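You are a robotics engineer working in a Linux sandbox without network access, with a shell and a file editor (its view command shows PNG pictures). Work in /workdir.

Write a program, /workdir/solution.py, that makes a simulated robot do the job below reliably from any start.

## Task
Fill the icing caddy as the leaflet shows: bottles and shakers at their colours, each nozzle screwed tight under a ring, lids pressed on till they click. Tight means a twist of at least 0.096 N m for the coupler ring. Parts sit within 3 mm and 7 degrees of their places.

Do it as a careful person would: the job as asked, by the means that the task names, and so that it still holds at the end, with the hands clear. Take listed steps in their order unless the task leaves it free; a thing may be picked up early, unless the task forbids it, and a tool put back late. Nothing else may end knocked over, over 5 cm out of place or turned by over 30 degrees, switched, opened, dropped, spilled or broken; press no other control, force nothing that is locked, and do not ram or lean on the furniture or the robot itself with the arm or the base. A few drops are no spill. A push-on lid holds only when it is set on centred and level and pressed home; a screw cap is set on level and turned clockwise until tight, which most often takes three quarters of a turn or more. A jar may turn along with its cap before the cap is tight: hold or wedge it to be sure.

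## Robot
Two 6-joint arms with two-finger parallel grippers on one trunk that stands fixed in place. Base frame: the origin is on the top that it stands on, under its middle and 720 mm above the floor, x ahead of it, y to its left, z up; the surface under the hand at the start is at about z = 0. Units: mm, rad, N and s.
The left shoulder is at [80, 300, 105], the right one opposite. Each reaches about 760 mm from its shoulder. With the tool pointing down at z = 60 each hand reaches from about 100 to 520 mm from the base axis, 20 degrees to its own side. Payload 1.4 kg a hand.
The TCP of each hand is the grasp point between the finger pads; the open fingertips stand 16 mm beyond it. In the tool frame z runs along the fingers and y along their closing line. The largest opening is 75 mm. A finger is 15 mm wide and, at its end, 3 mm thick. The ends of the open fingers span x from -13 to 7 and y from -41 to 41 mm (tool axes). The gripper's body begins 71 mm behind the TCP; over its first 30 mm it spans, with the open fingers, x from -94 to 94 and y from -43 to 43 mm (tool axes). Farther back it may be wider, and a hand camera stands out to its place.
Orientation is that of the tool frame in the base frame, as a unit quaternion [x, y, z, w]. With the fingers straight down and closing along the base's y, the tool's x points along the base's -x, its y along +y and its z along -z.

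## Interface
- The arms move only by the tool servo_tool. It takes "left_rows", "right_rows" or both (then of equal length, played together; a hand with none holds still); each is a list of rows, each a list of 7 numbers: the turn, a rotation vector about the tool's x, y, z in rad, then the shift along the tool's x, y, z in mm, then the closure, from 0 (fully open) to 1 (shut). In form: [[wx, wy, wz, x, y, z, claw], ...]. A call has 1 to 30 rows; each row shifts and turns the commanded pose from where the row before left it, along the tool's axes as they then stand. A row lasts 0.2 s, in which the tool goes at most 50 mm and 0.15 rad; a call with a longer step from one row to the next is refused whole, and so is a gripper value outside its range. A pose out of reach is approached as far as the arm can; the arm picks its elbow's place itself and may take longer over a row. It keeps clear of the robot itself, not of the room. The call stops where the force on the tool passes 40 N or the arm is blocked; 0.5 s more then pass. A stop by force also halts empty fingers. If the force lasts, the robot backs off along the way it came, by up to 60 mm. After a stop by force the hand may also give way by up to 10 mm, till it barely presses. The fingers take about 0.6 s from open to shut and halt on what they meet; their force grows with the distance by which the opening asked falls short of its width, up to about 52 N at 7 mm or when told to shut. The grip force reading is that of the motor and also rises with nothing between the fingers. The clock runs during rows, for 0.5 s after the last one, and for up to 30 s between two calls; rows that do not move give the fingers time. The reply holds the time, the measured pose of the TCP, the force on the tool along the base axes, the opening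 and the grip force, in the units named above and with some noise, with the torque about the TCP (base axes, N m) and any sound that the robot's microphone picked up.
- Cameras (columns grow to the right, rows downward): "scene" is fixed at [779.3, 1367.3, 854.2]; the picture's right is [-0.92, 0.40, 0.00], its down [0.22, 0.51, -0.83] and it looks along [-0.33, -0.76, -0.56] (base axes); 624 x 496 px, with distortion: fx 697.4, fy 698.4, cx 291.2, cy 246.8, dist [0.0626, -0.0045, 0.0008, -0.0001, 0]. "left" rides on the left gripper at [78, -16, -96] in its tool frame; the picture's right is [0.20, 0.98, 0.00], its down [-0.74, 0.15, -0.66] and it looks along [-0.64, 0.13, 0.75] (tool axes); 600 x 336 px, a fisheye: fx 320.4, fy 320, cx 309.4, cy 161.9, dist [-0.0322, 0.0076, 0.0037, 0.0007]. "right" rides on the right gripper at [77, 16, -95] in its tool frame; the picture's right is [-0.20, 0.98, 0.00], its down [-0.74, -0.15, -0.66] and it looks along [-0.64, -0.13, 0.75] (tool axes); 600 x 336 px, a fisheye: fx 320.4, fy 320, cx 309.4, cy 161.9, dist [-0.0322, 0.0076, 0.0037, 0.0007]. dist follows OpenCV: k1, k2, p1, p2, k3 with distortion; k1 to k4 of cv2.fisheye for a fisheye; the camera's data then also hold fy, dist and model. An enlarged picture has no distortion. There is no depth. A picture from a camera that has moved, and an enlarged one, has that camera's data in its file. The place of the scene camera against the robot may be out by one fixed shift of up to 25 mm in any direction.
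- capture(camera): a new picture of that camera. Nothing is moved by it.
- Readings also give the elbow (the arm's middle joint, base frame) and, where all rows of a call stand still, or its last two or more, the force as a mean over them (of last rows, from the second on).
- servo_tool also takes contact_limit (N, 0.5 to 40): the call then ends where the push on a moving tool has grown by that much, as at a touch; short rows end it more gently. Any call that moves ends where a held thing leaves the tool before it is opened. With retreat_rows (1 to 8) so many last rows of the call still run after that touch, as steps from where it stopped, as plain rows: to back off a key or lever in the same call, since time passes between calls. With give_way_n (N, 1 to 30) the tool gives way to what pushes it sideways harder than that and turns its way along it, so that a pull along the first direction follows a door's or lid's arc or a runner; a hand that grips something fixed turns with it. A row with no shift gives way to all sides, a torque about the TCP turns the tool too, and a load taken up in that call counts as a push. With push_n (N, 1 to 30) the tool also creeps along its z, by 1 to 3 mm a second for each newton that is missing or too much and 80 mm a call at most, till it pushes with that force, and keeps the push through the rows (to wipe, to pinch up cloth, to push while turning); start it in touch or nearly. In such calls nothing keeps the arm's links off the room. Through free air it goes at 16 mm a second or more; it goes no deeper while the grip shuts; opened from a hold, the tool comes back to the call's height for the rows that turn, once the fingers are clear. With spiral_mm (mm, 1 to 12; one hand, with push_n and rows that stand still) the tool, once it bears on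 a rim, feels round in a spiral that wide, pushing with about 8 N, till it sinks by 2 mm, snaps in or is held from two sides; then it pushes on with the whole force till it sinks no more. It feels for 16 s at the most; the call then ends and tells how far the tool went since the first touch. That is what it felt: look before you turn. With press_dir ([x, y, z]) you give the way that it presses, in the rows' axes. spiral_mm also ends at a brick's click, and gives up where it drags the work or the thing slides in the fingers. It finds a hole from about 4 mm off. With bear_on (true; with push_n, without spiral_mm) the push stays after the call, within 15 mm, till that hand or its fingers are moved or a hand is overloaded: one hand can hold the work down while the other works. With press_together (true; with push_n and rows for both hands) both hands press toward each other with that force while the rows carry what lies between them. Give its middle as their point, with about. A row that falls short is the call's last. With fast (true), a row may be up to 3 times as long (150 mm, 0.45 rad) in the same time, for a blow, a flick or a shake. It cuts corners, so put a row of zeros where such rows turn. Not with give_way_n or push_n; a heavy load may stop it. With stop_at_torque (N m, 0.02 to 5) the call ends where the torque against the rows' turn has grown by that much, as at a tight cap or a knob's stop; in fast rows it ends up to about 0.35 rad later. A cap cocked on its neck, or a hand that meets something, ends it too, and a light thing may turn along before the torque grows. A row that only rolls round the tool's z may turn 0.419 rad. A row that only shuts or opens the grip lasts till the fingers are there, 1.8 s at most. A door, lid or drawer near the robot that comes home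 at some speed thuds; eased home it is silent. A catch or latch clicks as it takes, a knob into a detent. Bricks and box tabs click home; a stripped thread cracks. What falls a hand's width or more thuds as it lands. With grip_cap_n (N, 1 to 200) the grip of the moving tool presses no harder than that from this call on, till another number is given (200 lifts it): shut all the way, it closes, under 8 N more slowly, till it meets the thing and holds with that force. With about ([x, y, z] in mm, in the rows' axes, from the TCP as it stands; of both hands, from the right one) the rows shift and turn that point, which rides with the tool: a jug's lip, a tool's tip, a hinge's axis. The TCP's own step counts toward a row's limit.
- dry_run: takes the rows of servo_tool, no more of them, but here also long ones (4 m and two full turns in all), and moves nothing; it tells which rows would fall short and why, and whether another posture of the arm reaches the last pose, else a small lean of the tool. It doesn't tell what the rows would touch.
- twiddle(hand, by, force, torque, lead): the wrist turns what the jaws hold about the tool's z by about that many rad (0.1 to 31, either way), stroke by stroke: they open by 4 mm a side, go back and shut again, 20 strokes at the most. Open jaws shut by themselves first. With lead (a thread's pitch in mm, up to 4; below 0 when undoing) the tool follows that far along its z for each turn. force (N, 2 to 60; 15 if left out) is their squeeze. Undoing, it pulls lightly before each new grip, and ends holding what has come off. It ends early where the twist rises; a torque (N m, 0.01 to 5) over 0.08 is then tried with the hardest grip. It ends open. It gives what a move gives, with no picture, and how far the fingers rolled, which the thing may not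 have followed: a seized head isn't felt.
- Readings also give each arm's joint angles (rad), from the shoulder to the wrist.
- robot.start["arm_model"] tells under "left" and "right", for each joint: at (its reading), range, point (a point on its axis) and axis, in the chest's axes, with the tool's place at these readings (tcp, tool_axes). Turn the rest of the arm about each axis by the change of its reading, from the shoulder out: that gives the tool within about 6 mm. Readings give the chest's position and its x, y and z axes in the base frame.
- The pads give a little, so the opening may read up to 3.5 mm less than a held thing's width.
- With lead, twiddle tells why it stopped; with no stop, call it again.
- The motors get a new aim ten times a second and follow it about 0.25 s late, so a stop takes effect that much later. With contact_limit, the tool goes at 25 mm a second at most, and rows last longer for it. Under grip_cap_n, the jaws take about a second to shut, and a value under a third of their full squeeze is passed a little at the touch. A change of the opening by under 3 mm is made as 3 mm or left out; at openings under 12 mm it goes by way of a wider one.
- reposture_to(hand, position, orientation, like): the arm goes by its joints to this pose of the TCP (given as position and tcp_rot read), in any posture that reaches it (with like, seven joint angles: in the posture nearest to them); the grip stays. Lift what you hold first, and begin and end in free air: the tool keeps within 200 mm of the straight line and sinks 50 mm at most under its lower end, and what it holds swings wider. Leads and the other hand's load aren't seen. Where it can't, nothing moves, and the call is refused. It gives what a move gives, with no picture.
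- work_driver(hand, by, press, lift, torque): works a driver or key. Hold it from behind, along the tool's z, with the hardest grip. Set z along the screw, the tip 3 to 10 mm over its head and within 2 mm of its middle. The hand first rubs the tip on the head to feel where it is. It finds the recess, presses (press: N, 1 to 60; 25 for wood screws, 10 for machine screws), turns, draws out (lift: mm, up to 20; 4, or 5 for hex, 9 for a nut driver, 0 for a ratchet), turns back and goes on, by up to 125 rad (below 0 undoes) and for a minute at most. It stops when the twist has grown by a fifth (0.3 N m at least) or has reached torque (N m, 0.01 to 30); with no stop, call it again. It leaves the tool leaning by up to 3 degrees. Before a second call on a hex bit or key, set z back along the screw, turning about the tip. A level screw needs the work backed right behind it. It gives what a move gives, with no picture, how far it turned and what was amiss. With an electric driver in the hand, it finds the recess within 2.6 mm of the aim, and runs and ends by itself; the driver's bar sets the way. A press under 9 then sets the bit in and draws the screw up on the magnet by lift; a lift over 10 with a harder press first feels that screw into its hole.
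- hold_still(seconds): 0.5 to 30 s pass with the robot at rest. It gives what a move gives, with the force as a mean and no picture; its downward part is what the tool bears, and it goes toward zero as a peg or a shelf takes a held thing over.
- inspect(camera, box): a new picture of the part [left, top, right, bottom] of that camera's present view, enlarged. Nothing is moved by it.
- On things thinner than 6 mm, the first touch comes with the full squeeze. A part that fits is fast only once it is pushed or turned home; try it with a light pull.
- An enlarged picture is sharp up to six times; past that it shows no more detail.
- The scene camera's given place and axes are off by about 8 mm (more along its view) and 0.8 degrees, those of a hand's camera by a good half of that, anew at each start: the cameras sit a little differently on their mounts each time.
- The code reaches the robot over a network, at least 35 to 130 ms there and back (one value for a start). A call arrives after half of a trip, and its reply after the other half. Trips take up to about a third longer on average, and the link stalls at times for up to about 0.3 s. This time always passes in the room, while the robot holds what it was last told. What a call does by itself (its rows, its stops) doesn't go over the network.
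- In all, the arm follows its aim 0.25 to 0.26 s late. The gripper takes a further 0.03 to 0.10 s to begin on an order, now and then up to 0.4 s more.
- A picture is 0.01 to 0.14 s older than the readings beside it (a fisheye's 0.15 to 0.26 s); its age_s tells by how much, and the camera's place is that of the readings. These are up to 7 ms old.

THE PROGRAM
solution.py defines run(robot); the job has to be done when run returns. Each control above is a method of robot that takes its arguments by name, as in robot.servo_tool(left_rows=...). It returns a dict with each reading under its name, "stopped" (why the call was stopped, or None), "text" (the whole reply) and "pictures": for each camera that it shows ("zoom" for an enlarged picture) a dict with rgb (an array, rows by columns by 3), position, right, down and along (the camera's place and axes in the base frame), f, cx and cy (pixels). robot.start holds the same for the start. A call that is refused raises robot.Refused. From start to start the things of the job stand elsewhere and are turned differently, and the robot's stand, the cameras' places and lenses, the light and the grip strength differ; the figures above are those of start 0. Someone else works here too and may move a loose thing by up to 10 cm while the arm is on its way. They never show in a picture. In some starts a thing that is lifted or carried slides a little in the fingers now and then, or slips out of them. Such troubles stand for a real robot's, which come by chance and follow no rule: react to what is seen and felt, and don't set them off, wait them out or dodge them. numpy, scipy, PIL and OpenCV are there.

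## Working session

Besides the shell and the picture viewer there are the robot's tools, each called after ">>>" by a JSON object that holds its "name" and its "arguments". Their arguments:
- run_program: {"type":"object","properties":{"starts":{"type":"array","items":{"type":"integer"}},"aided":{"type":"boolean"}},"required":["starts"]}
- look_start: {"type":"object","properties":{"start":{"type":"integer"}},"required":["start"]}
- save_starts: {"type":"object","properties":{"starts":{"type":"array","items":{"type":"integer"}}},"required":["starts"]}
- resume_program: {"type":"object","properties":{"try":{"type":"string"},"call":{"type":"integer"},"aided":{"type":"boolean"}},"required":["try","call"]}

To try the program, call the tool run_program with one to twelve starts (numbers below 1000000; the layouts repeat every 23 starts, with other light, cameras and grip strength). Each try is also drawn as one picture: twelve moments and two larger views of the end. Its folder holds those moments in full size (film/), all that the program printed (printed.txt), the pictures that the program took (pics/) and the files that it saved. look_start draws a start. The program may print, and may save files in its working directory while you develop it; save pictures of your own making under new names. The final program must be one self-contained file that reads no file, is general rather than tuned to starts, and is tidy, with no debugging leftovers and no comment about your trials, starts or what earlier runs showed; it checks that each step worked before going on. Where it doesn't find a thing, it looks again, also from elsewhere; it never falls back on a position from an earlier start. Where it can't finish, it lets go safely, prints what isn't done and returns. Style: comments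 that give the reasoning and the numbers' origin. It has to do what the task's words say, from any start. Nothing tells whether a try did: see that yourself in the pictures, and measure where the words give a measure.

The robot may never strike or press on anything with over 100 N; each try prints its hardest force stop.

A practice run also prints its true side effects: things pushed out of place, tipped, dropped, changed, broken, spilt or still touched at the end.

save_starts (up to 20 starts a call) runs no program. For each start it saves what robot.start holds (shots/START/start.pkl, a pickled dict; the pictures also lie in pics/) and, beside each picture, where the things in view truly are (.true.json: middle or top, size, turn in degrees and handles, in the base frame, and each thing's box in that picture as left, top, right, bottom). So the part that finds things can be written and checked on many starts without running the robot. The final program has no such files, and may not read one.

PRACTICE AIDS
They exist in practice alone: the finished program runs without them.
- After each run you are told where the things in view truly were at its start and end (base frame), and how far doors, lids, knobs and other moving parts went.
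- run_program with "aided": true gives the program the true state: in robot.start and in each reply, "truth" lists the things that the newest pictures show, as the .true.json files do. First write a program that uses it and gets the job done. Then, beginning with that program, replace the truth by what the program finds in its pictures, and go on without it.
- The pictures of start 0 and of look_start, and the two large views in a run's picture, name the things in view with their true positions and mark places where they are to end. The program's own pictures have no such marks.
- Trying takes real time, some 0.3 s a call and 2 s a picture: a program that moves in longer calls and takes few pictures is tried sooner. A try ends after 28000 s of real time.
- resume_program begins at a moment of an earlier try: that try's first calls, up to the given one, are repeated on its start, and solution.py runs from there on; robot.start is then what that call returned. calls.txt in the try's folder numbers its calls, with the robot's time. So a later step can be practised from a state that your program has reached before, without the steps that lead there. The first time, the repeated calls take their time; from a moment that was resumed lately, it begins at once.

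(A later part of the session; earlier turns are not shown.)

```bash
cd /workdir; cat src/d_arm.py
```

```text
# ---------------------------------------------------------------------------------------------
# The arm: its links, and moves that allow for the friction of its joints
# ---------------------------------------------------------------------------------------------
def tool_pose(reply, side):
    return pose(Rotation.from_quat(reply[side + "_tcp_rot"]).as_matrix(), reply[side + "_position"])


class Chain:
    """An arm's links, as robot.start["arm_model"] gives them. Joints: swing, shoulder, elbow,
    wrist pitch, wrist yaw and roll, counted alike on both arms. Arrays of poses are taken too."""

    SHOULDER, UPPER, FORE, WRIST = 20.0, 264.03, 252.22, 74.02
    CROOK = 0.24  # the forearm's line lies off the elbow's zero by this angle
    TCP = np.array([44.0, 0.0, 166.28])  # from the wrist's centre, so off the roll axis
    LOW = np.array([-2.5, -1.535, CROOK + 0.2, -1.535, -1.535, -2.059])
    HIGH = np.array([2.5, 2.059, 3.054, 1.535, 1.535, 2.059])

    def __init__(self, side):
        self.base = np.array([60.0, 300.0 if side == "left" else -300.0, 105.0])
        self.tilt = np.eye(3)  # of the whole arm

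    def links(self, q):
        """The shoulder, the elbow, the wrist's two joints, and the tool's pose."""
        q = np.moveaxis(q, -1, 0)
        swing, pitch = self.tilt @ about(2, q[0]), q[1] + q[2] + q[3]
        points = [self.base + self.SHOULDER * swing[..., 0]]
        for length, angle in ((self.UPPER, q[1]), (self.FORE, q[1] + q[2] - self.CROOK),
                              (self.WRIST, pitch)):
            points.append(points[-1] + length * (swing @ about(1, angle))[..., 2])
        R = swing @ about(1, pitch) @ about(0, q[4]) @ about(2, q[5])
        return *points, pose(R, points[-1] + R @ self.TCP)

    def tool(self, q):
        return self.links(q)[-1]

    def joints(self, T):
        """The joint angles of a tool pose; not a number where it lies too far off."""
        wrist = (T[..., :3, 3] - T[..., :3, :3] @ self.TCP - self.base) @ self.tilt
        swing = np.arctan2(wrist[..., 1], wrist[..., 0])
        M = about(2, -swing) @ self.tilt.T @ T[..., :3, :3]
        pitch = np.arctan2(M[..., 0, 2], M[..., 2, 2]) % (2 * np.pi)
        out = norm(wrist[..., :2]) - self.SHOULDER - self.WRIST * np.sin(pitch)
        shoulder, elbow = self.fold(out, wrist[..., 2] - self.WRIST * np.cos(pitch))
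        return np.stack([swing, shoulder, elbow, pitch - shoulder - elbow,
                         -np.arcsin(np.clip(M[..., 1, 2], -1, 1)),
                         np.arctan2(M[..., 1, 0], M[..., 1, 1])], -1)

    def fold(self, out, up):
        """The shoulder's and elbow's angles that bring the forearm's end so far from the shoulder."""
        cosine = (out ** 2 + up ** 2 - self.UPPER ** 2 - self.FORE ** 2) / (2 * self.UPPER * self.FORE)
        bend = np.arccos(np.where(np.abs(cosine) < 1, cosine, np.nan))
        offset = np.arctan2(self.FORE * np.sin(bend), self.UPPER + self.FORE * np.cos(bend))
        return np.arctan2(out, up) - offset, bend + self.CROOK

    def raised(self, q, lift, outward):
        """Postures with the wrist moved up and outward. The hand keeps its pitch while it can."""
        swing, shoulder, elbow, pitch, yaw, roll = np.moveaxis(q, -1, 0)
        fore, pitch = shoulder + elbow - self.CROOK, shoulder + elbow + pitch
        up = self.UPPER * np.cos(shoulder) + self.FORE * np.cos(fore) + lift
        out = self.UPPER * np.sin(shoulder) + self.FORE * np.sin(fore) + outward
        farthest = np.sqrt(np.maximum((self.UPPER + self.FORE - 0.5) ** 2 - up ** 2, 0))
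        shoulder, elbow = self.fold(np.minimum(out, farthest), up)
        pitch = np.minimum(pitch - shoulder - elbow, np.maximum(q[..., 3], self.HIGH[3] - 0.04))
        return np.stack(np.broadcast_arrays(swing, shoulder, elbow, pitch, yaw, roll), -1)

    def leeway(self, q):
        """The least angle from a joint to its stop; negative where there is no such posture."""
        return np.nan_to_num(np.minimum(q - self.LOW, self.HIGH - q).min(-1), nan=-1.0)

    def axes(self, q):
        """Each joint's axis, and a point on it."""
        shoulder, elbow, pitch, yaw, T = self.links(q)
        across = self.tilt @ heading(q[0] + np.pi / 2)
        axes = [self.tilt @ UP, across, across, across, np.cross(across, unit(yaw - pitch)), T[:3, 2]]
        return np.array(axes), np.array([self.base, shoulder, elbow, pitch, yaw, yaw])

    def motion(self, q):
        """The tool's step for a turn of each joint, as columns."""
        axes, points = self.axes(q)
        return np.r_[axes.T, np.cross(axes, self.tool(q)[:3, 3] - points).T]

    def load(self, q):
        """Gravity's torque (N m) on each joint, from a rough guess at the links' masses."""
        axes, points = self.axes(q)
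        masses = ((1, 1.5, points[1:3].mean(0)), (2, 1.0, points[2:4].mean(0)), (3, 0.9, points[4]),
                  (5, 0.5, apply(self.tool(q), [-40, 0, -95])))
        return sum((np.arange(6) <= last) * (np.cross(at - points, -9.81e-3 * kg * UP) * axes).sum(1)
                   for last, kg, at in masses)


class Arm:
    """Moves an arm so that its readings come to the joint angles asked.

    Friction holds a joint until the command leads it by a lag of 10 to 20 mrad, which is 4 to
    8 mm at the tool. So the command is led by that lag, the way that the joint is to move. The
    lag, and an offset that is alike both ways, are learnt from where each move ends.
    """

    OPEN = 75.0
    STRIDE, TURN = 48.0, 0.145  # just under the most that a row may shift and turn
    BACKLASH = np.array([0.3, 0.3, 0.3, 0.5, 0.5, 1.2]) * DEG  # travel that takes up the play
    STIFFNESS = np.array([80, 80, 80, 10, 10, 10])  # N m per rad, from the force readings

    def __init__(self, robot, side):
        self.robot, self.side, self.chain = robot, side, Chain(side)
        self.closure, self.play, self.on_move = 0.0, np.zeros(6), None
        self.lag, self.offset = np.array([7, 14, 17, 19, 15, 15]) * 1e-3, np.zeros(6)
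        self.q, self.clicks = None, 0
        self.read(robot.start)
        self.command, self.adrift = self.tool, False

    def read(self, reply, passed=()):
        """Take in a reply; passed holds joint angles that the arm went through on its way."""
        self.reply = reply
        self.clicks += any(sound in str(reply.get("heard")) for sound in ("snap", "click"))
        self.opening = reply[self.side + "_opening"]
        self.tool = tool_pose(reply, self.side)
        q, play = self.chain.joints(self.tool), self.play
        steps = np.diff([q if self.q is None else self.q, *passed, q], axis=0)
        for step in steps:
            self.play = np.clip(self.play + 2 * step / self.BACKLASH, -1, 1)
        self.q = q
        if self.on_move:
            self.on_move(np.abs(steps).sum(), np.abs(self.play - play))

    def row(self, step, closure):
        """A step of the command, in the tool's own axes."""
        back = self.command[:3, :3].T
        return np.r_[back @ step[:3], back @ step[3:], closure].tolist()

    def clear_of_itself(self, q, opening):
        """Whether the robot lets the arm take this posture so near its own body."""
        row = self.row(step_between(self.command, self.chain.tool(q)), 1 - opening / self.OPEN)
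        text = self.robot.dry_run(**{self.side + "_rows": [row]})["text"]
        return not ("robot's body" in text and "no clear posture" in text)

    def send(self, commands, passed=(), **options):
        """Command these joint angles row by row. False if the robot stopped short."""
        rows = []
        if self.adrift:
            self.take_over()
        for T in self.chain.tool(np.clip(commands, self.chain.LOW + 0.004, self.chain.HIGH - 0.004)):
            step = step_between(self.command, T)
            count = int(max(norm(step[3:]) / self.STRIDE, norm(step[:3]) / self.TURN)) + 1
            for _ in range(count):
                rows.append(self.row(step / count, self.closure))
                self.command = stepped(self.command, step / count)
        for i in range(0, len(rows), 30):
            reply = self.robot.servo_tool(**{self.side + "_rows": rows[i:i + 30]}, **options)
            if reply["stopped"]:
                break
        self.read(reply, () if reply["stopped"] else passed)
        self.adrift |= bool(reply["stopped"])
        return not reply["stopped"]

    def take_over(self):
        """Rows count from the robot's last command. Once the robot has moved by itself that is
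        not known, so it is set anew, to where the tool stands."""
        self.command = self.tool
        with contextlib.suppress(self.robot.Refused):
            self.read(self.robot.reposture_to(
                hand=self.side, position=self.tool[:3, 3].tolist(),
                orientation=Rotation.from_matrix(self.tool[:3, :3]).as_quat().tolist(),
                like=self.reply[self.side + "_joint angles"]))
            self.adrift = False

    def timed(self, path, pace):
        """Joint angles a row apart along a path, easing in and out; pace is a share of full speed."""
        path = np.concatenate([np.linspace(a, b, 6, endpoint=False) for a, b in zip(path, path[1:])]
                              + [path[-1:]])
        T = self.chain.tool(path)
        turns = Rotation.from_matrix(T[1:, :3, :3] @ T[:-1, :3, :3].transpose(0, 2, 1)).magnitude()
        rows = np.maximum(norm(np.diff(T[:, :3, 3], axis=0)) / self.STRIDE, turns / self.TURN)
        rows = np.r_[0, np.cumsum(rows + 1e-9)] / (0.92 * pace)
        k = np.arange(int(rows[-1]) + 3)
        speed = np.minimum(np.minimum((k + 1) / 2, (k[::-1] + 0.5) / 3), 1)
        at = np.cumsum(speed) / speed.sum() * rows[-1]
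        return np.stack([np.interp(at, rows, joint) for joint in path.T], 1)

    def follow(self, *legs, learn=True, **options):
        """Go along legs, each a path of joint angles and a pace, with a halt after each."""
        here, rows = self.q, []
        for path, pace in legs:
            rows.append(self.timed(np.vstack([here, path]), pace))
            here = rows[-1][-1]
        ways = []
        for start, leg in zip([self.q] + [leg[-1] for leg in rows], rows):
            # A joint that has next to no way to go is left in the middle of its friction.
            ways.append(np.sign(np.diff(np.vstack([start, leg]), axis=0))
                        * (np.ptp(np.vstack([start, leg]), axis=0) > 1e-3))
        rows, ways = np.vstack(rows), np.vstack(ways)
        arrived = self.send(rows + self.offset + self.lag * ways, rows[:-1], **options)
        if arrived and learn and np.abs(here - self.q).max() > 0.08:  # far more than friction explains
            arrived, self.adrift = False, True
        if arrived and learn:
            short = np.clip(here - self.q, -0.02, 0.02) * np.abs(ways[-1])
            self.offset += 0.4 * short
            self.lag = np.clip(self.lag + 0.15 * short * ways[-1], 0.002, 0.03)
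        return arrived

    def push(self, force):
        """Command each joint as far past where it stands as it takes to exert this force (N)."""
        turn = self.chain.motion(self.q)[3:].T @ force / 1000 / self.STIFFNESS
        return self.send([self.q + self.offset + turn] * 3)

    def grip(self, closure, **options):
        self.closure = closure
        row = {self.side + "_rows": [[0.0] * 6 + [float(closure)]]}
        self.read(self.robot.servo_tool(**row, **options))
```

```bash
cd /workdir; cat src/e_world.py src/ee_room.py src/ef_pilot.py
```

```text
# ---------------------------------------------------------------------------------------------
# What is where: one Kalman filter for the arm's errors, the camera's mount and all the things
# ---------------------------------------------------------------------------------------------
class Thing:
    """Something with a pose in its parent's frame (the base frame if it has none)."""

    def __init__(self, shape, index):
        self.shape, self.index = shape, index
        self.parent, self.local = None, np.eye(4)
        self.kind = self.colour = None


class World:
    """The tool truly lies some degrees off its reading. That is put down to the joints: each has
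    an offset, bends under its load, has play, and a slack that changes as the arm moves on.
    The first 24 states are these and the next two the whole arm's tilt; then come six for each
    thing, as a step of its pose."""

    # Expected values and spreads in degrees (per N m for the bending), from views of the caddy.
    EXPECTED = np.r_[[0] * 6, [0, 0.05, 0.15, 0.8, 1.5, 0], [0.17, 0.04, 0, 0.24, 0.22, 0.37],
                     [0] * 6, 0, -0.5] * DEG
    SPREADS = np.r_[[0.5, 1.5, 1.5, 2.5, 2.5, 2.5], [0, 0.1, 0.15, 0.6, 0.8, 0],
                    [0.06, 0.05, 0.05, 0.1, 0.1, 0.15], [0.12, 0.14, 0.16, 0.22, 0.2, 0.25], 0.3, 0.9] * DEG

    def __init__(self, arm, start):
        self.arm, self.chain, self.things = arm, Chain(arm.side), []
        self.errors, self.P = self.EXPECTED.copy(), np.diag(self.SPREADS ** 2)
        arm.on_move = self.moved
        self.hand = Thing(Gripper(arm.opening), None)
        model = start["arm_model"][arm.side]
        U, _, Vt = np.linalg.svd(np.transpose(model["tool_axes"]))
        tool = pose(U @ Vt, model["tcp"] + UP * self.chain.base)
        self.given_mount = inverse(tool) @ camera_pose(start["pictures"][arm.side])
        # The task's figures for how a hand's camera sits on its mount.
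        self.camera = self.add(None, self.given_mount, spread(0.35, 0.35, 4.5, 4.5), self.hand)
        self.things.clear()
        self.caddy = self.mat = self.held = None
        self.lost = None  # where a part was last known that has gone missing
        self.correct(np.zeros(len(self.P)))

    def add(self, shape, local, covariance, parent=None):
        taken = [t.index.start for t in self.things]
        start = next(i for i in itertools.count(32 if shape else 26, 6) if i not in taken)
        self.P = np.pad(self.P, (0, max(start + 6 - len(self.P), 0)))
        thing = Thing(shape, slice(start, start + 6))
        self.things.append(thing)
        self.put(thing, local, covariance, parent)
        return thing

    def put(self, thing, local, covariance, parent=None):
        """Forget what was known of a thing's pose, and give it this one."""
        thing.parent, thing.local = parent, local
        self.P[thing.index] = self.P[:, thing.index] = 0
        self.P[thing.index, thing.index] = covariance

    def lose(self, thing):
        """Strike a part off, with all that sits on it, and note where to seek it."""
        for child in [t for t in self.things if t.parent is thing]:
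            self.lose(child)
        self.lost = self.middle(thing) * [1, 1, 0]
        self.things.remove(thing)
        if thing is self.held:
            self.held = None

    def loosen(self, thing, covariance):
        self.P[thing.index, thing.index] += covariance

    def all(self, kind):
        return [t for t in self.things if t.kind is kind]

    def loose(self, kind=None):
        return [t for t in self.things if t.kind and not t.parent and kind in (None, t.kind)]

    def resting(self, kind, T, across):
        """A pose set down on what lies under it, with its spread. On the mat's edge it may lean."""
        under = apply(inverse(self.mat.local) @ T, kind.shape.skin)
        outside = box_distance(under[:, :2], MAT.half[:2])[under[:, 2] < under[:, 2].min() + 7]
        edge = outside.min() < across and outside.max() > -across
        floor = MAT.height * (0.5 if edge else outside.min() < 0)
        tilt = 9 if edge else 0.3 if lean(T) < 0.7 else 1
        return shifted(T, UP * (floor - under[:, 2].min())), spread(tilt, 10, across, 2 if edge else 0.3)

    def moved(self, travel, play_taken_up):
        """The slack is a new one after about half a radian of travel, or where play changes sides."""
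        keep = np.exp(-travel / 0.5 - 0.1 * play_taken_up)
        self.errors[18:24] *= keep
        self.P[18:24] *= keep[:, None]
        self.P[:, 18:24] *= keep
        self.P[18:24, 18:24] += np.diag((1 - keep ** 2) * self.SPREADS[18:24] ** 2)

    def error_terms(self, q, play):
        return np.hstack([np.eye(6), np.diag(self.chain.load(q)), -np.diag(play), np.eye(6)])

    def true_joints(self, q, play=None):
        return q + self.error_terms(q, self.arm.play if play is None else play) @ self.errors[:24]

    def read_joints(self, true, play=None):
        """The readings at which the joints truly have these angles."""
        return 2 * true - self.true_joints(true, play)

    def usual_error(self):
        """The joints' errors in a usual working posture."""
        q = np.array([0, 0.5, 1.3, 1.3, 0, 0])
        return self.true_joints(q, 0 * q) - q

    def pose(self, thing):
        if thing is self.hand:
            return self.chain.tool(self.true_joints(self.arm.q))
        return self.pose(thing.parent) @ thing.local if thing.parent else thing.local

    def middle(self, thing):
        return apply(self.pose(thing), UP * thing.shape.height / 2)

    def sensitivity(self, thing):
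        """The step of a thing's pose in the base frame for a change of each state."""
        J = np.zeros((6, len(self.P)))
        if thing is self.hand:
            q = self.arm.q
            J[:, :24] = self.chain.motion(self.true_joints(q)) @ self.error_terms(q, self.arm.play)
            axes = np.eye(3)[:2]
            J[:, 24:26] = np.c_[axes, np.cross(axes, self.pose(thing)[:3, 3] - self.chain.base)].T
            return J
        R = np.eye(3)
        if thing.parent:
            R, J = self.pose(thing.parent)[:3, :3], self.sensitivity(thing.parent)
            J[3:] += np.cross(J[:3].T, R @ thing.local[:3, 3]).T
        J[:, thing.index] += np.kron(np.eye(2), R)
        return J

    def relative(self, thing, to):
        """A thing's pose in another's frame, and how it depends on the states."""
        A, B, JA, JB = self.pose(to), self.pose(thing), self.sensitivity(to), self.sensitivity(thing)
        JA[3:] += np.cross(JA[:3].T, B[:3, 3] - A[:3, 3]).T
        return inverse(A) @ B, np.kron(np.eye(2), A[:3, :3].T) @ (JB - JA)

    def correct(self, change):
        self.errors += change[:26]
        self.chain.tilt = rotation([*self.errors[24:], 0])
        for thing in self.things + [self.camera]:
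            thing.local = stepped(thing.local, change[thing.index])

    def update(self, thing, to, guess, information, pull):
        """Take in a measurement of a relative pose, given in information form about a guess."""
        done = np.zeros(len(self.P))
        for _ in range(2):
            T, J = self.relative(thing, to)
            gain = self.P @ J.T @ np.linalg.inv(np.eye(6) + information @ J @ self.P @ J.T)
            change = gain @ (pull - information @ (step_between(guess, T) - J @ done))
            self.correct(change - done)
            done = change
        self.P -= gain @ information @ J @ self.P
        self.P = (self.P + self.P.T) / 2

    def cover(self, but):
        """A test of which points in the camera's frame lie behind things other than these."""
        camera = self.pose(self.camera)
        self.hand.shape.opening = self.arm.opening
        others = [(t.shape, inverse(camera) @ self.pose(t))
                  for t in self.things + [self.hand] if t not in but]

        def hidden(points):
            length, rays, covered = norm(points), unit(points), np.zeros(len(points), bool)
            for shape, T in others:
                middle, size = apply(T, UP * shape.height / 2), shape.size
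                along = rays @ middle
                near = (middle @ middle - along ** 2 < (size + 2) ** 2) & (along - size < length - 2)
                if near.any():
                    end = np.minimum(along + size, length - 2)[near, None]
                    at = end - (end - along[near, None] + size) * np.linspace(0, 1, 26) ** 1.5
                    gap = shape.distance(apply(inverse(T), rays[near, None] * at[..., None]))
                    # A margin for the other's own edge, but none where the two things touch.
                    covered[near] |= (gap < np.minimum(0.2 * (length[near, None] - at) - 0.8, 1.5)).any(1)
            return covered
        return hidden

    def fit(self, view, thing, tries=3):
        guess, J = self.relative(thing, self.camera)
        return Fit(view, thing.shape, guess, J @ self.P @ J.T + self.noise(thing, guess),
                   self.cover([thing]), tries)

    @staticmethod
    def noise(thing, T):
        """What no fit gets below: a shape's size is known to some 0.1 mm, and so its distance."""
        size = thing.shape.radius
        middle = apply(T, UP * thing.shape.height / 2)
        floor = spread(0.06 + 6 / size, 0.06 + 6 / size, 0.15, norm(middle) * (0.001 + 0.08 / size))
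        if thing.shape is MAT:  # its edges are soft, and only a part of them is in any one view
            floor = spread(1, 0.5, 3, 8)
        return in_axes(floor, turn_onto(UP, unit(middle)))

    def accept(self, thing, fit):
        soften = np.linalg.inv(np.eye(6) + fit.information @ self.noise(thing, fit.guess))
        self.update(thing, self.camera, fit.guess, soften @ fit.information, soften @ fit.pull)
# ---------------------------------------------------------------------------------------------
# Keeping clear: distances from the arm to all else, and routes. Joint angles are true ones here.
# ---------------------------------------------------------------------------------------------
class Room:
    LIFTS = np.array([0, 12, 25, 40, 57, 76, 98, 122, 150, 180, 215])
    SIDES = np.array([-120, -90, -60, -30, 0, 30, 60])

    def __init__(self, world, start):
        self.world, self.chain = world, world.chain
        self.unknown = 180.0  # below this height something may stand unseen
        side = "right" if world.arm.side == "left" else "left"
        idle, base = Chain(side), self.chain.base
        *joints, tool = idle.links(idle.joints(tool_pose(start, side)))
        joints += [tool[:3, 3]]
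        # Rods as their ends and radius: the mast with its foot, this arm's column, the idle arm.
        self.rods = [(UP * -40, UP * 25, 47), (UP * 25, UP * 70, 38), (UP * 70, np.array([-165, 0, 600]), 22),
                     (base - UP * 105, base, 36), (base - UP * 10, base, 52)]
        self.rods += [(a, b, 100) for a, b in zip(joints, joints[1:])]

    def free(self, points, but=()):
        """The distance from points to the nearest part or the caddy."""
        world = self.world
        return np.min([t.shape.distance(apply(inverse(world.pose(t)), points)) for t in world.things
                       if t not in but and t is not world.mat], 0)

    def gaps(self, q, balls, but=()):
        """For each posture, the least gap to the table or mat, and to everything else.

        The balls ride with the tool. The farther one is from the TCP, the less sure its place.
        """
        world = self.world
        shoulder, elbow, pitch, yaw, T = self.chain.links(q)
        motor = np.cross(unit(yaw - pitch), about(2, q[:, 0])[..., 1])  # the yaw motor stands out
        links = [(elbow + pitch) / 2, (elbow + 3 * pitch) / 4, pitch, yaw, yaw + 62 * motor]
        hand = apply(T, balls[:, :3])
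        points = np.concatenate([hand, np.stack(links, 1)], 1)
        radii = np.r_[balls[:, 3] + 0.04 * np.maximum(norm(balls[:, :3]) - 40, 0), 40, 40, 55, 45, 42]
        below, beside = points[..., 2] - self.unknown, np.full(points.shape[:2], 200.0)
        if world.mat:
            on_mat = apply(inverse(world.mat.local), points)
            below = np.minimum(below, MAT.distance(on_mat))
            # The leaflet stands from 20 mm behind the mat, 270 high and leaning back by 28 degrees.
            leaflet = (on_mat - [0, MAT.half[1] + 12, 0]) @ [0, -np.cos(25 * DEG), np.sin(25 * DEG)]
            beside = np.maximum(leaflet, on_mat[..., 2] - 290)
        solids = [(t.shape, world.pose(t)) for t in world.things
                  if t not in but and t is not world.mat and t is not world.held]
        for shape, at in solids + [(PLATE, pose(p=self.chain.base * [1, 1, 0]))]:
            near = norm(points - apply(at, UP * shape.height / 2)) < shape.size + radii + 40
            beside[near] = np.minimum(beside[near], shape.distance(apply(inverse(at), points[near])))
        for a, b, radius in self.rods:
            near = segment_distance(T[:, :3, 3], a, b) < radius + 300
            beside[near] = np.minimum(beside[near], segment_distance(points[near], a, b) - radius)
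        own = segment_distance(hand, shoulder[:, None], elbow[:, None]) - 30 - balls[:, 3]
        return (below - radii).min(1), np.minimum((beside - radii).min(1), own.min(1))

    def cramp(self, q):
        """How far the hand is inside the space that the robot keeps free round the arm's column,
        the upper arm and the trunk. These three distances match dry_run to about 15 mm."""
        shoulder, elbow, *_, T = self.chain.links(q)
        foot = self.chain.base * [1, 1, 0]
        back, lens, body = np.moveaxis(apply(T, [[-44, 0, -40], [80, 0, -130], [0, 0, -70]]), -2, 0)
        return np.max([135 - segment_distance(back, foot, self.chain.base),
                       60 - segment_distance(lens, shoulder, elbow),
                       126 - segment_distance(body, 0 * foot, foot)], 0)

    def route(self, start, goal, balls, headroom):
        """A path between two postures and its least gap. It is the straight one, with the wrist
        lifted and moved in or out where that keeps it clear and some headroom over the table."""
        probes = apply(self.chain.tool(np.linspace(start, goal, 9)), [[0, 0, 30], [90, 0, -100]])
        count = int(norm(np.diff(probes, axis=0)).sum(0).max() / 24) + 3
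        straight = np.linspace(start, goal, count)[:, None, None]
        grid = self.chain.raised(straight, self.LIFTS[:, None], self.SIDES)
        able = self.chain.leeway(grid) > min(self.chain.leeway(straight).min() - 0.01, 0.02)
        below, beside = np.full((2,) + able.shape, -50.0)
        below[able], beside[able] = self.gaps(grid[able], balls)
        gap = np.minimum(below, beside)
        cost = (1 + self.LIFTS[:, None] / 100 + np.abs(self.SIDES) / 100
                + np.maximum(headroom - below, 0) / 10 + np.exp(np.minimum(22 - gap, 50) / 3))
        cost[able] += np.exp(np.minimum(self.cramp(grid[able]) + 10, 40) / 6)
        first, last = ((i, 0, list(self.SIDES).index(0)) for i in (0, count - 1))
        total = np.full(cost.shape, np.inf)
        for _ in range(count + 2 * len(self.LIFTS) + len(self.SIDES)):
            total = cost + minimum_filter(total, 3)
            total[last] = 0
        cells = [first]
        while cells[-1] != last:
            corner = np.maximum(np.array(cells[-1]) - 1, 0)
            around = total[tuple(slice(a, b + 2) for a, b in zip(corner, cells[-1]))]
            cells.append(tuple(corner + np.unravel_index(around.argmin(), around.shape)))
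        cells = tuple(np.transpose(cells))
        path = gaussian_filter1d(grid[cells], 0.8, axis=0, mode="nearest")
        return np.vstack([path[1:-1], goal]), gap[cells][1:].min()
class Trouble(Exception):
    """A step did not work out; the text tells how."""


class Pilot:
    """Brings the hand to true poses, by clear ways."""

    def __init__(self, world, room):
        self.world, self.room, self.arm, self.chain = world, room, world.arm, world.chain

    def balls(self, opening, load=None, sparse=1):
        """The hand's balls, and those of a load given as a shape and its pose in the hand."""
        balls = Gripper(opening).balls(self.world.camera.local[:3, 3])
        if load:
            skin = apply(load[1], load[0].skin[::3])
            balls = np.vstack([balls, np.c_[skin, np.zeros(len(skin))]])
        return balls[(balls[:, 3] > 0) | (np.arange(len(balls)) % sparse == 0)]

    def here(self):
        return self.world.true_joints(self.arm.q)

    def reach(self, T):
        """The posture for a tool pose. The wrist cannot bend down far enough when it is high or
        far out; then the tool leans outward about the fingertips, as little as will do."""
        world, tips = self.world, apply(T, UP * Gripper.TIP)
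        swing = about(2, bearing(tips - self.chain.base))
        R = swing @ about(1, -np.arange(0, 30, 0.25) * DEG) @ swing.T @ T[:3, :3]
        postures = self.chain.joints(pose(R, tips - R[..., 2] * Gripper.TIP))
        able = self.chain.leeway(postures - world.usual_error()) > 0.025
        if not able.any():
            raise Trouble("a pose is out of reach")
        return postures[able.argmax()]

    def allowed(self, T, opening):
        """Whether the robot lets the tool come to a pose; it is asked only where that is cramped."""
        try:
            q = self.reach(T)
        except Trouble:
            return False
        return self.room.cramp(q) < -30 or self.arm.clear_of_itself(self.world.read_joints(q), opening)

    def move(self, *legs, **options):
        """Follow legs as the arm does, and notice if the load has been lost."""
        arrived = self.arm.follow(*legs, **options)
        log("move", self.arm.reply, legs[-1][0][-1])
        held = self.world.held
        if held and self.arm.opening < 10:
            self.world.lose(held)
            raise Trouble(f"a {held.kind.name} slipped out of the fingers")
        return arrived

    def along(self, tools, pace, **options):
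        """Take the tool through these poses, allowing for each joint's play where it turns about."""
        play, last, path = self.arm.play, self.here(), []
        for q in map(self.reach, tools):
            play, last = np.clip(play + 2 * (q - last) / Arm.BACKLASH, -1, 1), q
            path.append(self.world.read_joints(q, play))
        return self.move((path, pace), **options)

    def straight(self, goal, pace, **options):
        start = self.world.pose(self.world.hand)
        step = step_between(start, goal)
        shares = np.linspace(0, 1, int(norm(step[3:]) / 12) + 2)[1:]
        return self.along([stepped(start, share * step) for share in shares], pace, **options)

    def rise(self, height, pace=0.3):
        return self.straight(shifted(self.world.pose(self.world.hand), UP * height), pace)

    def settle(self, goal, rise):
        """Come down on a pose with care. Each joint first draws back by more than its play, so
        that it comes in as it did the last time, and as it will go on."""
        q, above = self.reach(goal), self.reach(shifted(goal, UP * rise))
        way = np.where(np.abs(q - above) > 2e-4 * rise, np.sign(q - above), 1)
        above -= way * np.maximum(Arm.BACKLASH + 0.003 - np.abs(q - above), 0)
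        return self.move(([self.world.read_joints(above, way)], 0.3), ([self.world.read_joints(q, way)], 0.1))

    def travel(self, goal, opening=None):
        """Go to a posture. A load is carried low, so that a slip is only a short fall."""
        held = self.world.held
        balls = self.balls(max(self.arm.opening, opening or 0), held and (held.shape, held.local), 3)
        path, gap = self.room.route(self.here(), goal, balls, 20 if held else 110)
        log("route", len(path), gap)
        if gap < -3:
            raise Trouble("there is no clear way")
        if opening is not None:
            self.arm.closure = 1 - opening / Arm.OPEN
        if not self.move(([self.world.read_joints(q) for q in path], 0.6 if held else 0.9)):
            raise Trouble("the arm met something on its way")

    def lookout(self, point, distance, turn=0.0):
        """Go to where the camera sees a point from about this distance, as steeply as may be,
        in the part of its view that the shut gripper leaves free. With turn, a view along that
        bearing is liked better."""
        world = self.world
        zenith, azimuth, spin, far, aside = (a.ravel() for a in np.meshgrid(
            np.arange(8, 60, 12) * DEG, np.arange(16) * np.pi / 8, np.arange(16) * np.pi / 8,
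            distance * np.array([0.55, 0.75, 1, 1.3]), [-0.45, 0, 0.45]))
        R = about(2, azimuth) @ about(1, np.pi - zenith) @ about(2, spin)
        camera = pose(R @ about(1, aside) @ about(0, -0.31), point - R[..., 2] * far[:, None])
        q = self.chain.joints(camera @ inverse(world.camera.local))
        cost = ((zenith / 0.5) ** 2 + 3 * np.abs(np.log(far / distance)) + np.abs(aside)
                + 0.3 * norm(q - self.here()))
        if turn:
            cost -= 2 * np.sin(zenith) * np.cos(azimuth - turn)
        able = self.chain.leeway(q) > 0.07
        q = q[able][np.argsort(cost[able])[:200]]
        clear = np.minimum(*self.room.gaps(q, self.balls(0, sparse=3))) > 25
        for goal in q[clear & (self.room.cramp(q) < -15)][::8][:3]:
            with contextlib.suppress(Trouble):
                self.travel(goal, 0)
                return True
        return False
```

```bash
cd /workdir; cat src/f_eyes.py src/g_plan.py
```

```text
# ---------------------------------------------------------------------------------------------
# Looking with the hand's camera
# ---------------------------------------------------------------------------------------------
def scan(view, camera, shape, rests, slack, tiles, size):
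    """Poses on the table at which a shape's outline lies best on edges, as (merit, pose).

    Within a tile of the picture the outline hardly changes, so it is only slid about there.
    """
    slides = np.array(list(itertools.product(range(-size // 2, size // 2, slack), repeat=2)))
    to_camera, middle, found = inverse(camera), UP * shape.height / 2, []

    def placed(rest, pixel):
        centre = apply(rest, middle)
        return shifted(rest, view.meets(camera, pixel, centre[2] + MAT.height) - centre)

    for centre, rest in itertools.product(tiles, rests):
        _, pixels, normals = view.outline(shape, to_camera @ placed(rest, centre))
        every = 1 + len(pixels) // 80
        pixels, normals = pixels[::every], normals[::every]
        merit = all_round(view.support(pixels + slides[:, None], normals, slack), view.way(normals))
        found.append((merit.max(), rest, centre + slides[merit.argmax()]))
    found.sort(key=lambda f: -f[0])
    return [(merit, placed(rest, pixel)) for merit, rest, pixel in found[:8]]


class Eyes:
    """Takes pictures, finds things in them, and tells the world what they show."""

    SEEN = 0.4  # true fits score 0.5 to 0.9 from near; clutter and shadows stay under 0.35
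    FAINT, SURE = 0.3, 0.55  # from afar, a score between these may be either

    def __init__(self, robot, pilot):
        self.robot, self.pilot, self.world, self.room = robot, pilot, pilot.world, pilot.room
        self.side = pilot.arm.side
        self.lens = View(robot.start["pictures"][self.side])
        self.labels = self.white = None
        self.random = np.random.default_rng(0)

    def picture(self, points, margin):
        """An enlarged picture of these points of the base frame, with a margin in pixels."""
        world, lens = self.world, self.lens
        pixels = lens.pixel(apply(inverse(world.pose(world.camera)), points))
        middle = np.clip((pixels.max(0) + pixels.min(0)) / 2, 20, lens.size - 20)
        # The picture is a square round the box, so the box may be cut short at the view's edge.
        half = np.minimum(min(np.ptp(pixels, axis=0).max() / 2 + margin, 170),
                          np.minimum(middle, lens.size - middle))
        box = [int(n) for n in (*(middle - half), *(middle + half))]
        picture = self.robot.inspect(camera=self.side, box=box)["pictures"]["zoom"]
        # The camera's place in a picture's data is a finer reading of the arm than the tool's.
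        world.arm.q = world.arm.chain.joints(camera_pose(picture) @ inverse(world.given_mount))
        return picture

    def refit(self, view, thing, least=0.15):
        """Fit a thing where it is thought to be. True if it is seen, False if it is not there,
        None if too little of it is in view to tell."""
        world, before = self.world, self.world.P.copy()
        for _ in range(2):
            fit = world.fit(view, thing)
            log("fit", thing, fit, view)
            if fit.shown >= least and fit.score >= self.SEEN:
                world.accept(thing, fit)
                return True
            if fit.shown < least or thing is world.mat:
                break
            # Try once more, as if the arm and the thing were farther off than they are thought to be.
            world.P[18:24, 18:24] += np.diag((2 * World.SPREADS[18:24]) ** 2)
            if not thing.parent:
                world.loosen(thing, spread(0, 1, 4, 1))
        world.P = before
        return None if fit.shown < least else False

    def look(self, *things, also=()):
        """Fit these things in one picture, which shows the points also besides the parts."""
        points = [apply(self.world.pose(t), t.shape.skin) for t in things if t.kind]
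        picture = self.picture(np.vstack([*points, *also]), 18)
        # At over 5 pixels to the mm, edges are too blurred and the ring's knurls show.
        view = View(picture, 5 * norm(np.vstack(points) - picture["position"]).mean() / picture["f"])
        return [self.refit(view, thing, 0.15 if thing.kind else 0.05) for thing in things]

    def look_at_fingers(self):
        """Learn how the camera sits on the hand."""
        hand = self.world.hand
        hand.shape.opening = self.world.arm.opening
        picture = self.picture(apply(self.world.pose(hand), hand.shape.outline(UP)[0]), 10)
        return self.refit(View(picture), hand)

    def colour(self, view, T, points, but):
        """The median colour at points of a thing with the pose T in the camera's frame."""
        points = apply(T, points)
        free = view.holds(view.pixel(points)) & ~self.world.cover(but)(points)
        if free.mean() < 0.4:
            return None
        return unit(np.median(view.sample(view.rgb, view.pixel(points[free])), 0))

    def find_caddy(self, points):
        """Seek the caddy round each of these points in turn, and read its labels."""
        world = self.world
        for point in points:
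            if self.pilot.lookout(point, 430) and self.spot_caddy(self.picture([point], 170)):
                if self.labels is not None:
                    return
                point = world.caddy.local[:3, 3]
                for turn in (0, 2, 4):
                    if self.pilot.lookout(point, 380, turn) and self.read_labels():
                        return
        raise Trouble("the caddy is not to be seen")

    def spot_caddy(self, picture):
        """Seek the caddy at any turn. Till it is found, the camera may be 5 degrees off."""
        world, view = self.world, View(picture, 0.45)
        camera = world.pose(world.camera)
        rests = [pose(about(2, a * DEG)) for a in range(0, 360, 6)]
        tiles = itertools.product(*(range(34, n, 68) for n in view.size))
        doubt = in_axes(spread(3, 2, 5, 12), camera[:3, :3].T)
        cover = world.cover([t for t in world.things if t.parent or not t.kind])
        fits = [Fit(view, CADDY, inverse(camera) @ T, doubt, cover, 2)
                for _, T in scan(view, camera, CADDY, rests, 4, tiles, 68)]
        fit = Fit(View(picture), CADDY, max(fits, key=lambda f: f.merit).pose, doubt / 10, cover)
        log("caddy", fit.score, fit.shown)
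        if fit.score < 0.55 or fit.shown < 0.6:
            return False
        T = camera @ fit.pose
        level = pose(about(2, bearing(T[:3, 0])), [*T[:2, 3], MAT.height]), spread(0.05, 10, 40, 0.3)
        world.caddy = world.caddy or world.add(CADDY, *level)
        world.put(world.caddy, *level)
        world.accept(world.caddy, fit)
        if not world.mat:  # it lies square under the caddy, with more of it to the left
            world.mat = world.add(MAT, world.caddy.local @ pose(p=[-103, -14, -MAT.height]),
                                  spread(0.02, 1, 10, 0.1))
        return True

    def read_labels(self):
        """The seven labels' colours, and the caddy's own white beside them."""
        caddy = self.world.caddy
        view = View(self.picture(apply(caddy.local, CADDY.border[0]), 8))
        if self.refit(view, caddy):
            T, patch = self.world.relative(caddy, self.world.camera)[0], rectangle(UP * 0, (10, 2.5), 3)[0]
            colours = [self.colour(view, T, at + patch, [caddy])
                       for at in (*CADDY.labels, [32.5, -15, CADDY.height])]
            if all(c is not None for c in colours):
                self.labels, self.white = np.array(colours[:7]), colours[7]
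        return self.labels is not None

    def plausible(self, kind, colour):
        """Bottles and shakers have a label's colour, rings are as white as the caddy, lids teal."""
        if colour is None:
            return False
        if kind in (BOTTLES, SHAKERS):
            labels = self.labels[:4] if kind is BOTTLES else self.labels[4:]
            return norm(labels - colour).min() < 0.27
        red, green, _ = colour / self.white
        return {RINGS: norm(colour - self.white) < 0.13, LIDS: green > 1.15 * red,
                NOZZLES: green < 1.15 * red}[kind]

    def vacant(self, points):
        """Whether loose parts could lie at these points of the table."""
        world = self.world
        on_mat, base = apply(inverse(world.mat.local), points), world.chain.base[:2]
        plan = points[..., :2]
        return ((on_mat[..., 1] < MAT.half[1] + 15) & (MAT.distance(on_mat) < 300) & (norm(plan - base) < 800)
                & (box_distance(np.abs(plan) - np.abs(base), PLATE.half[:2]) > 0) & (norm(plan) > 45)
                & (box_distance(apply(inverse(world.caddy.local), points)[..., :2], CADDY.half[:2]) > 0))

    def in_sight(self, points):
        """Whether neither a thing nor the robot stands between the camera and these points."""
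        world = self.world
        camera = world.pose(world.camera)
        sights = np.linspace(camera[:3, 3], points, 20)
        shoulder, elbow, *_ = world.chain.links(world.arm.q)
        gaps = [segment_distance(sights, a, b).min(0) - radius
                for a, b, radius in [*self.room.rods, (shoulder, elbow, 40)]]
        return (np.min(gaps, 0) > 0) & ~world.cover([world.mat])(apply(inverse(camera), points))

    def marks(self, view):
        """Points over the table round which edges run every way, the plainest first. Parts come
        to 0.065 and more on this measure, the grain of wood and of the picture to 0.04."""
        maps, camera = view.edge_maps(0), self.world.pose(self.world.camera)
        busy = np.min([cv2.GaussianBlur(a + b, (0, 0), 9) for a, b in zip(maps[::2], maps[1::2])], 0)
        rows, columns = np.nonzero((busy == cv2.dilate(busy, disc(12))) & (busy > 0.05))
        pixels = np.c_[columns, rows][np.argsort(-busy[rows, columns])]
        return [view.meets(camera, pixel, 20) for pixel in pixels]

    def unexplained(self, mark):
        """Whether a mark is in the open, and not on or at the edge of something known."""
        return self.vacant(mark) and self.in_sight(mark + circle(4, UP * 0, 6)[0]).all() \
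            and self.room.free(mark - UP * 12) > 3

    def identify(self, picture, mark, tilts, least):
        """Add the part that lies at a mark, if it scores over least; give its score and middle.
        Of the shapes that fit, the one that accounts for the most edge is taken. tilts tells in
        how many ways each kind may have fallen."""
        world, fine, coarse = self.world, View(picture), View(picture, 0.45)
        camera = world.pose(world.camera)
        at = apply(inverse(camera), mark)
        guesses, found = [], []
        for kind in KINDS:
            size = int(1.7 * kind.shape.size * coarse.f[0] / at[2])
            for rests in [kind.standing] + kind.fallen[:tilts[kind]]:
                best = scan(coarse, camera, kind.shape, rests, 2 + size // 100, [coarse.pixel(at)], size)
                guesses += [(merit, kind, T) for merit, T in best[:2] if merit > 0.12]
        for _, kind, T in sorted(guesses, key=lambda guess: -guess[0])[:7]:
            middle = apply(T, UP * kind.shape.height / 2)
            if self.room.free(middle) < 3 or any(norm(middle - world.middle(t)) < 18 for t in world.loose()):
                continue
            T, doubt = world.resting(kind, T, 2)
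            fit = Fit(fine, kind.shape, inverse(camera) @ T,
                      in_axes(doubt + spread(0.5, 0, 0, 3), camera[:3, :3].T), world.cover([]), 2)
            colour = self.colour(fine, fit.pose, kind.paint, [])
            log("guess", kind, fit, fine, colour)
            if fit.score > self.FAINT and fit.shown > 0.55 and self.plausible(kind, colour):
                edge = (fit.score - self.FAINT) * len(fit.outline(fit.pose)[0]) ** 0.5
                found.append((edge, kind, T, doubt, fit, colour))
        if not found:
            return 0.0, mark
        _, kind, T, doubt, fit, colour = max(found, key=lambda f: f[0])
        if fit.score > least:
            thing = world.add(kind.shape, T, doubt + spread(0, 0, 20, 0))
            thing.kind, thing.colour = kind, colour
            world.accept(thing, fit)
            log("found", thing, fit, fine)
        return fit.score, apply(camera @ fit.pose, UP * kind.shape.height / 2)

    def survey(self, point, tilts):
        """From where the arm is, check on what is known round a point and seek what is not.
        Gives the view, and the marks that need a closer look."""
        world, view = self.world, View(self.picture([point], 145))
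        self.refit(view, world.caddy)
        self.refit(view, world.mat, 0.1)
        for thing in world.loose():
            if self.refit(view, thing, 0.7) is False and self.look(thing) == [False]:
                world.things.remove(thing)
        tried, doubtful, picture, centre = [], [], None, None
        for mark in self.marks(view):
            if self.unexplained(mark) and all(norm(mark - other) > 18 for other in tried):
                if picture is None or norm(mark - centre) > 30:
                    picture, centre = self.picture(circle(80, mark, 8)[0], 0), mark
                score, middle = self.identify(picture, mark, tilts, self.SURE)
                if score <= self.SURE:
                    tried.append(mark)
                    doubtful.append((score, middle))
        return view, [middle for score, middle in sorted(doubtful, key=lambda d: -d[0]) if score]

    def examine(self, mark, tilts):
        """Go close to a mark and add the part that lies there, if any."""
        if self.room.free(mark) > 3 and self.pilot.lookout(mark, 210):
            view = View(self.picture(circle(110, mark, 8)[0], 0), 0.6)
            for thing in self.world.loose():
                self.refit(view, thing, 0.7)
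            self.identify(self.picture(circle(70, mark, 8)[0], 0), mark, tilts, self.SEEN)

    def confirm(self, thing):
        """Whether a thing is still there: it is, unless two closer looks from aside miss it."""
        missed = 0
        for turn in (1, 3, 5):
            if missed < 2 and self.pilot.lookout(self.world.middle(thing), 220, turn):
                seen = self.look(thing.parent, thing)[1]
                if seen:
                    return True
                missed += seen is False
        return missed < 2

    def search(self, kinds, near=None):
        """Look the table over till all parts of these kinds are known, beginning near a point
        or else on the mat. What a first round misses is sought from nearer and from aside."""
        world = self.world
        spots = apply(world.mat.local, list(itertools.product(range(-600, 601, 40), range(-420, 181, 40), [10])))
        spots = spots[self.vacant(spots)]
        far = MAT.distance(apply(inverse(world.mat.local), spots)) if near is None else norm(spots - near)
        close = norm(spots[:, None] - spots) < 140  # what one picture is sure to cover

        def complete():
            return all(len(world.all(kind)) >= kind.count for kind in kinds)

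        for again in range(3):
            # Rings, lids and bottles stand unless they were dropped; the others may lie anyway.
            tilts = {kind: 2 if kind in kinds and (again or near is not None) else
                     int(kind in (NOZZLES, SHAKERS)) for kind in KINDS}
            unseen, examined = np.exp(-np.maximum(far, 0) / 100), []
            for _ in range(14):
                if complete():
                    return
                best = (close @ unseen).argmax()
                turn = self.random.uniform(0, 2 * np.pi) if again else 0
                if self.pilot.lookout(spots[best], 300 if again else 380, turn):
                    view, doubtful = self.survey(spots[best], tilts)
                    pixels = view.pixel(apply(inverse(world.pose(world.camera)), spots))
                    unseen[view.holds(pixels, 35) & self.in_sight(spots)] = 0
                    for mark in doubtful:
                        if not complete() and all(norm(mark - other) > 25 for other in examined):
                            self.examine(mark, tilts)
                            examined.append(mark)
                unseen[close[best]] *= 0.3
# ---------------------------------------------------------------------------------------------
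# How to take a part and where to set it down
# ---------------------------------------------------------------------------------------------
def squared(kind, T):
    """The pose of a round part spun about its axis till its y is level."""
    if kind is BOTTLES or np.sin(lean(T)) < 0.05:
        return T
    return pose(about(2, bearing(T[:3, 2])) @ about(1, lean(T)), T[:3, 3])


class Planner:
    """A part goes straight to its place if one nearly upright grasp suits both ends. If it lies,
    or is too far off for that, it is first set down on the mat, more than once if need be."""

    HALT = 6.0  # what a halt on the mat costs, against the costs of poor grasps

    def __init__(self, pilot):
        self.pilot, self.world, self.room, self.chain = pilot, pilot.world, pilot.room, pilot.chain
        self.failed = []  # tool poses at which taking a part did not work

    def costs(self, tools, balls, but, rise=0.0, held=False):
        """How poor each tool pose is: infinite if it, or one so much higher, cannot be had.
        Once a part is held, the tool may lean a little to get there, and the gaps may be nil."""
        error = self.world.usual_error()
        q = self.chain.joints(tools)
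        leeway = np.minimum(self.chain.leeway(q - error),
                            self.chain.leeway(self.chain.joints(shifted(tools, UP * rise)) - error))
        able = (leeway > 0.035 - 0.1 * held) & (tools[..., 2, 2] < -0.25)
        cost = np.full(able.shape, np.inf)
        if able.any():
            q, tools, leeway = q[able], tools[able], leeway[able]
            below, beside = self.room.gaps(q, balls, but)
            risks = (8 * np.exp(-beside / 4) + 3 * np.exp(-below / 1.5) + 6 * np.exp(self.room.cramp(q) / 10)
                     + 0.1 / np.maximum(leeway, 0.035) + 100 * np.maximum(0.035 - leeway, 0))
            for T in self.failed:
                risks += 10 * np.exp(-(norm(tools[:, :3, 3] - T[:3, 3]) / 30) ** 2
                                     - 5 * ((tools[:, :3, :3] - T[:3, :3]) ** 2).sum((1, 2)))
            awkward = 4 * (1 + tools[:, 2, 2]) + 6 * tools[:, 2, 1] ** 2 + 0.15 * q[:, 5] ** 2
            cost[able] = np.where(np.minimum(below, beside) > 0.4 - 2 * held, risks + awkward, np.inf)
        return cost

    def grasps(self, thing, T, rise=0.0, held=False):
        """For each band and pitch, the cost and the tool's pose at the best spin, were the part at T."""
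        costs, tools = [], []
        for band in thing.kind.bands:
            options = squared(thing.kind, T) @ band.tools
            cost = self.costs(options, self.pilot.balls(band.opening), [thing], rise, held)
            costs += list(cost.min(1))
            tools += [(band, row[i]) for row, i in zip(options, cost.argmin(1))]
        return np.array(costs), tools

    def halts(self, thing):
        """Poses at which the part could be let go on the mat, each with the one that it comes
        to rest in. They lie in the open, in easy reach, and near the part."""
        world, kind = self.world, thing.kind
        spots = apply(world.mat.local, list(itertools.product(
            range(-345, 346, 15), range(-105, 76, 15), [MAT.height])))
        free = np.minimum(self.room.free(spots + UP * 8, [thing]), 90)
        cost = (np.abs(norm(spots - self.chain.base) - 390) / 60 - free / 15 + 50 * (free < 35)
                + norm(spots - world.pose(thing)[:3, 3]) / 300)
        leans = [(0, 0)]
        if lean(world.pose(thing)) > 0.7:
            leans += [(kind.rights, 0), (kind.tilts[0],) * 2]
        for _ in range(3):
            spot = spots[cost.argmin()]
            cost += 60 * (norm(spots - spot) < 70)
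            outward = bearing(spot - self.chain.base) / DEG
            for (tilt, rest), turn in itertools.product(leans, range(0, 360, 30)):
                if tilt or not turn:
                    poses = [laid(kind.shape, a, outward + turn) for a in (tilt, rest)]
                    yield [shifted(T, spot - apply(T, UP * kind.shape.height / 2) * [1, 1, 0]) for T in poses]

    def as_held(self, thing, near):
        """The held part's pose just over the mat near another pose, with the tool upright."""
        outward = bearing(near[:3, 3] - self.chain.base)
        tool = pose(about(2, outward) @ about(1, np.pi), near[:3, 3])
        lowest = min(apply(tool @ thing.local, thing.shape.skin)[:, 2].min(), tool[2, 3] - Gripper.TIP - 3)
        return shifted(tool, UP * (MAT.height - lowest)) @ thing.local

    def plan(self, thing, place, halting):
        """The cost, the band and tool pose to take the part with, and its first halt if any."""
        kind, T = thing.kind, self.world.pose(thing)
        pitches = np.abs(np.concatenate([band.pitches for band in kind.bands]))
        first = np.arange(len(pitches)) < len(kind.bands[0].pitches)
        last = self.grasps(thing, place.seat(self.world), place.entry + 3)[0]
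        # A lid that is held askew pivots in the fingers when it is pressed.
        last = np.where(first & (pitches < (8 if kind is LIDS else 15) * DEG), last + 3 * pitches, np.inf)
        now, tools = self.grasps(thing, T)
        if not halting:
            best = (now + last).argmin()
            return (now + last)[best], *tools[best], None
        halts = list(self.halts(thing))
        put = np.array([self.grasps(thing, a)[0] for a, _ in halts])
        take = np.array([self.grasps(thing, b)[0] for _, b in halts])
        onward = (take + last).min(1)  # the cost from each halt to the end
        for _ in range(2):
            onward = np.minimum(onward, (take + (put + onward[:, None]).min(0)).min(1) + self.HALT)
        total = now + put + onward[:, None] + self.HALT
        halt, best = np.unravel_index(total.argmin(), total.shape)
        return total.min(), *tools[best], halts[halt][0]

    def stroke(self, ring, tool):
        """The first and last turn of the longest stroke for which tool(turn) has room. Where
        there is hardly any, the wrist's last stretch of roll is taken, as it needs least reach."""
        turns = np.arange(-36, 36) * 5 * DEG
        tools = np.array([tool(turn) for turn in turns])
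        q = self.chain.joints(tools) - self.world.usual_error()
        order = np.argsort(np.nan_to_num(q[:, 5], nan=9))
        turns, tools, q = np.unwrap(turns[order]), tools[order], q[order]
        able = self.chain.leeway(q) > 0.05
        balls = self.pilot.balls(ring.kind.bands[0].opening)
        able[able] = self.room.gaps(self.chain.joints(tools[able]), balls, [ring, ring.parent])[1] > 5
        runs = [list(run) for room, run in itertools.groupby(range(len(able)), able.__getitem__) if room]
        run = max(runs, key=len, default=[])
        if len(run) < 8:
            run = np.flatnonzero((q[:, 5] > 1.3) & (q[:, 5] < 2))
        return turns[run[0]], turns[run[-1]]

    def delivery(self, thing, T, band, rise):
        """The held part's pose like T but for a spin about its axis, whichever suits the arm."""
        count = 4 if thing.kind is BOTTLES and (rise or lean(T) > 0.7) else 72
        poses = T @ pose(about(2, np.arange(count) * 2 * np.pi / count))
        cost = self.costs(poses @ inverse(thing.local), self.pilot.balls(band.opening), [thing], rise, True)
        if np.isinf(cost.min()):
            raise Trouble(f"the {thing.kind.name} cannot be put there as it is held")
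        return poses[cost.argmin()]
```

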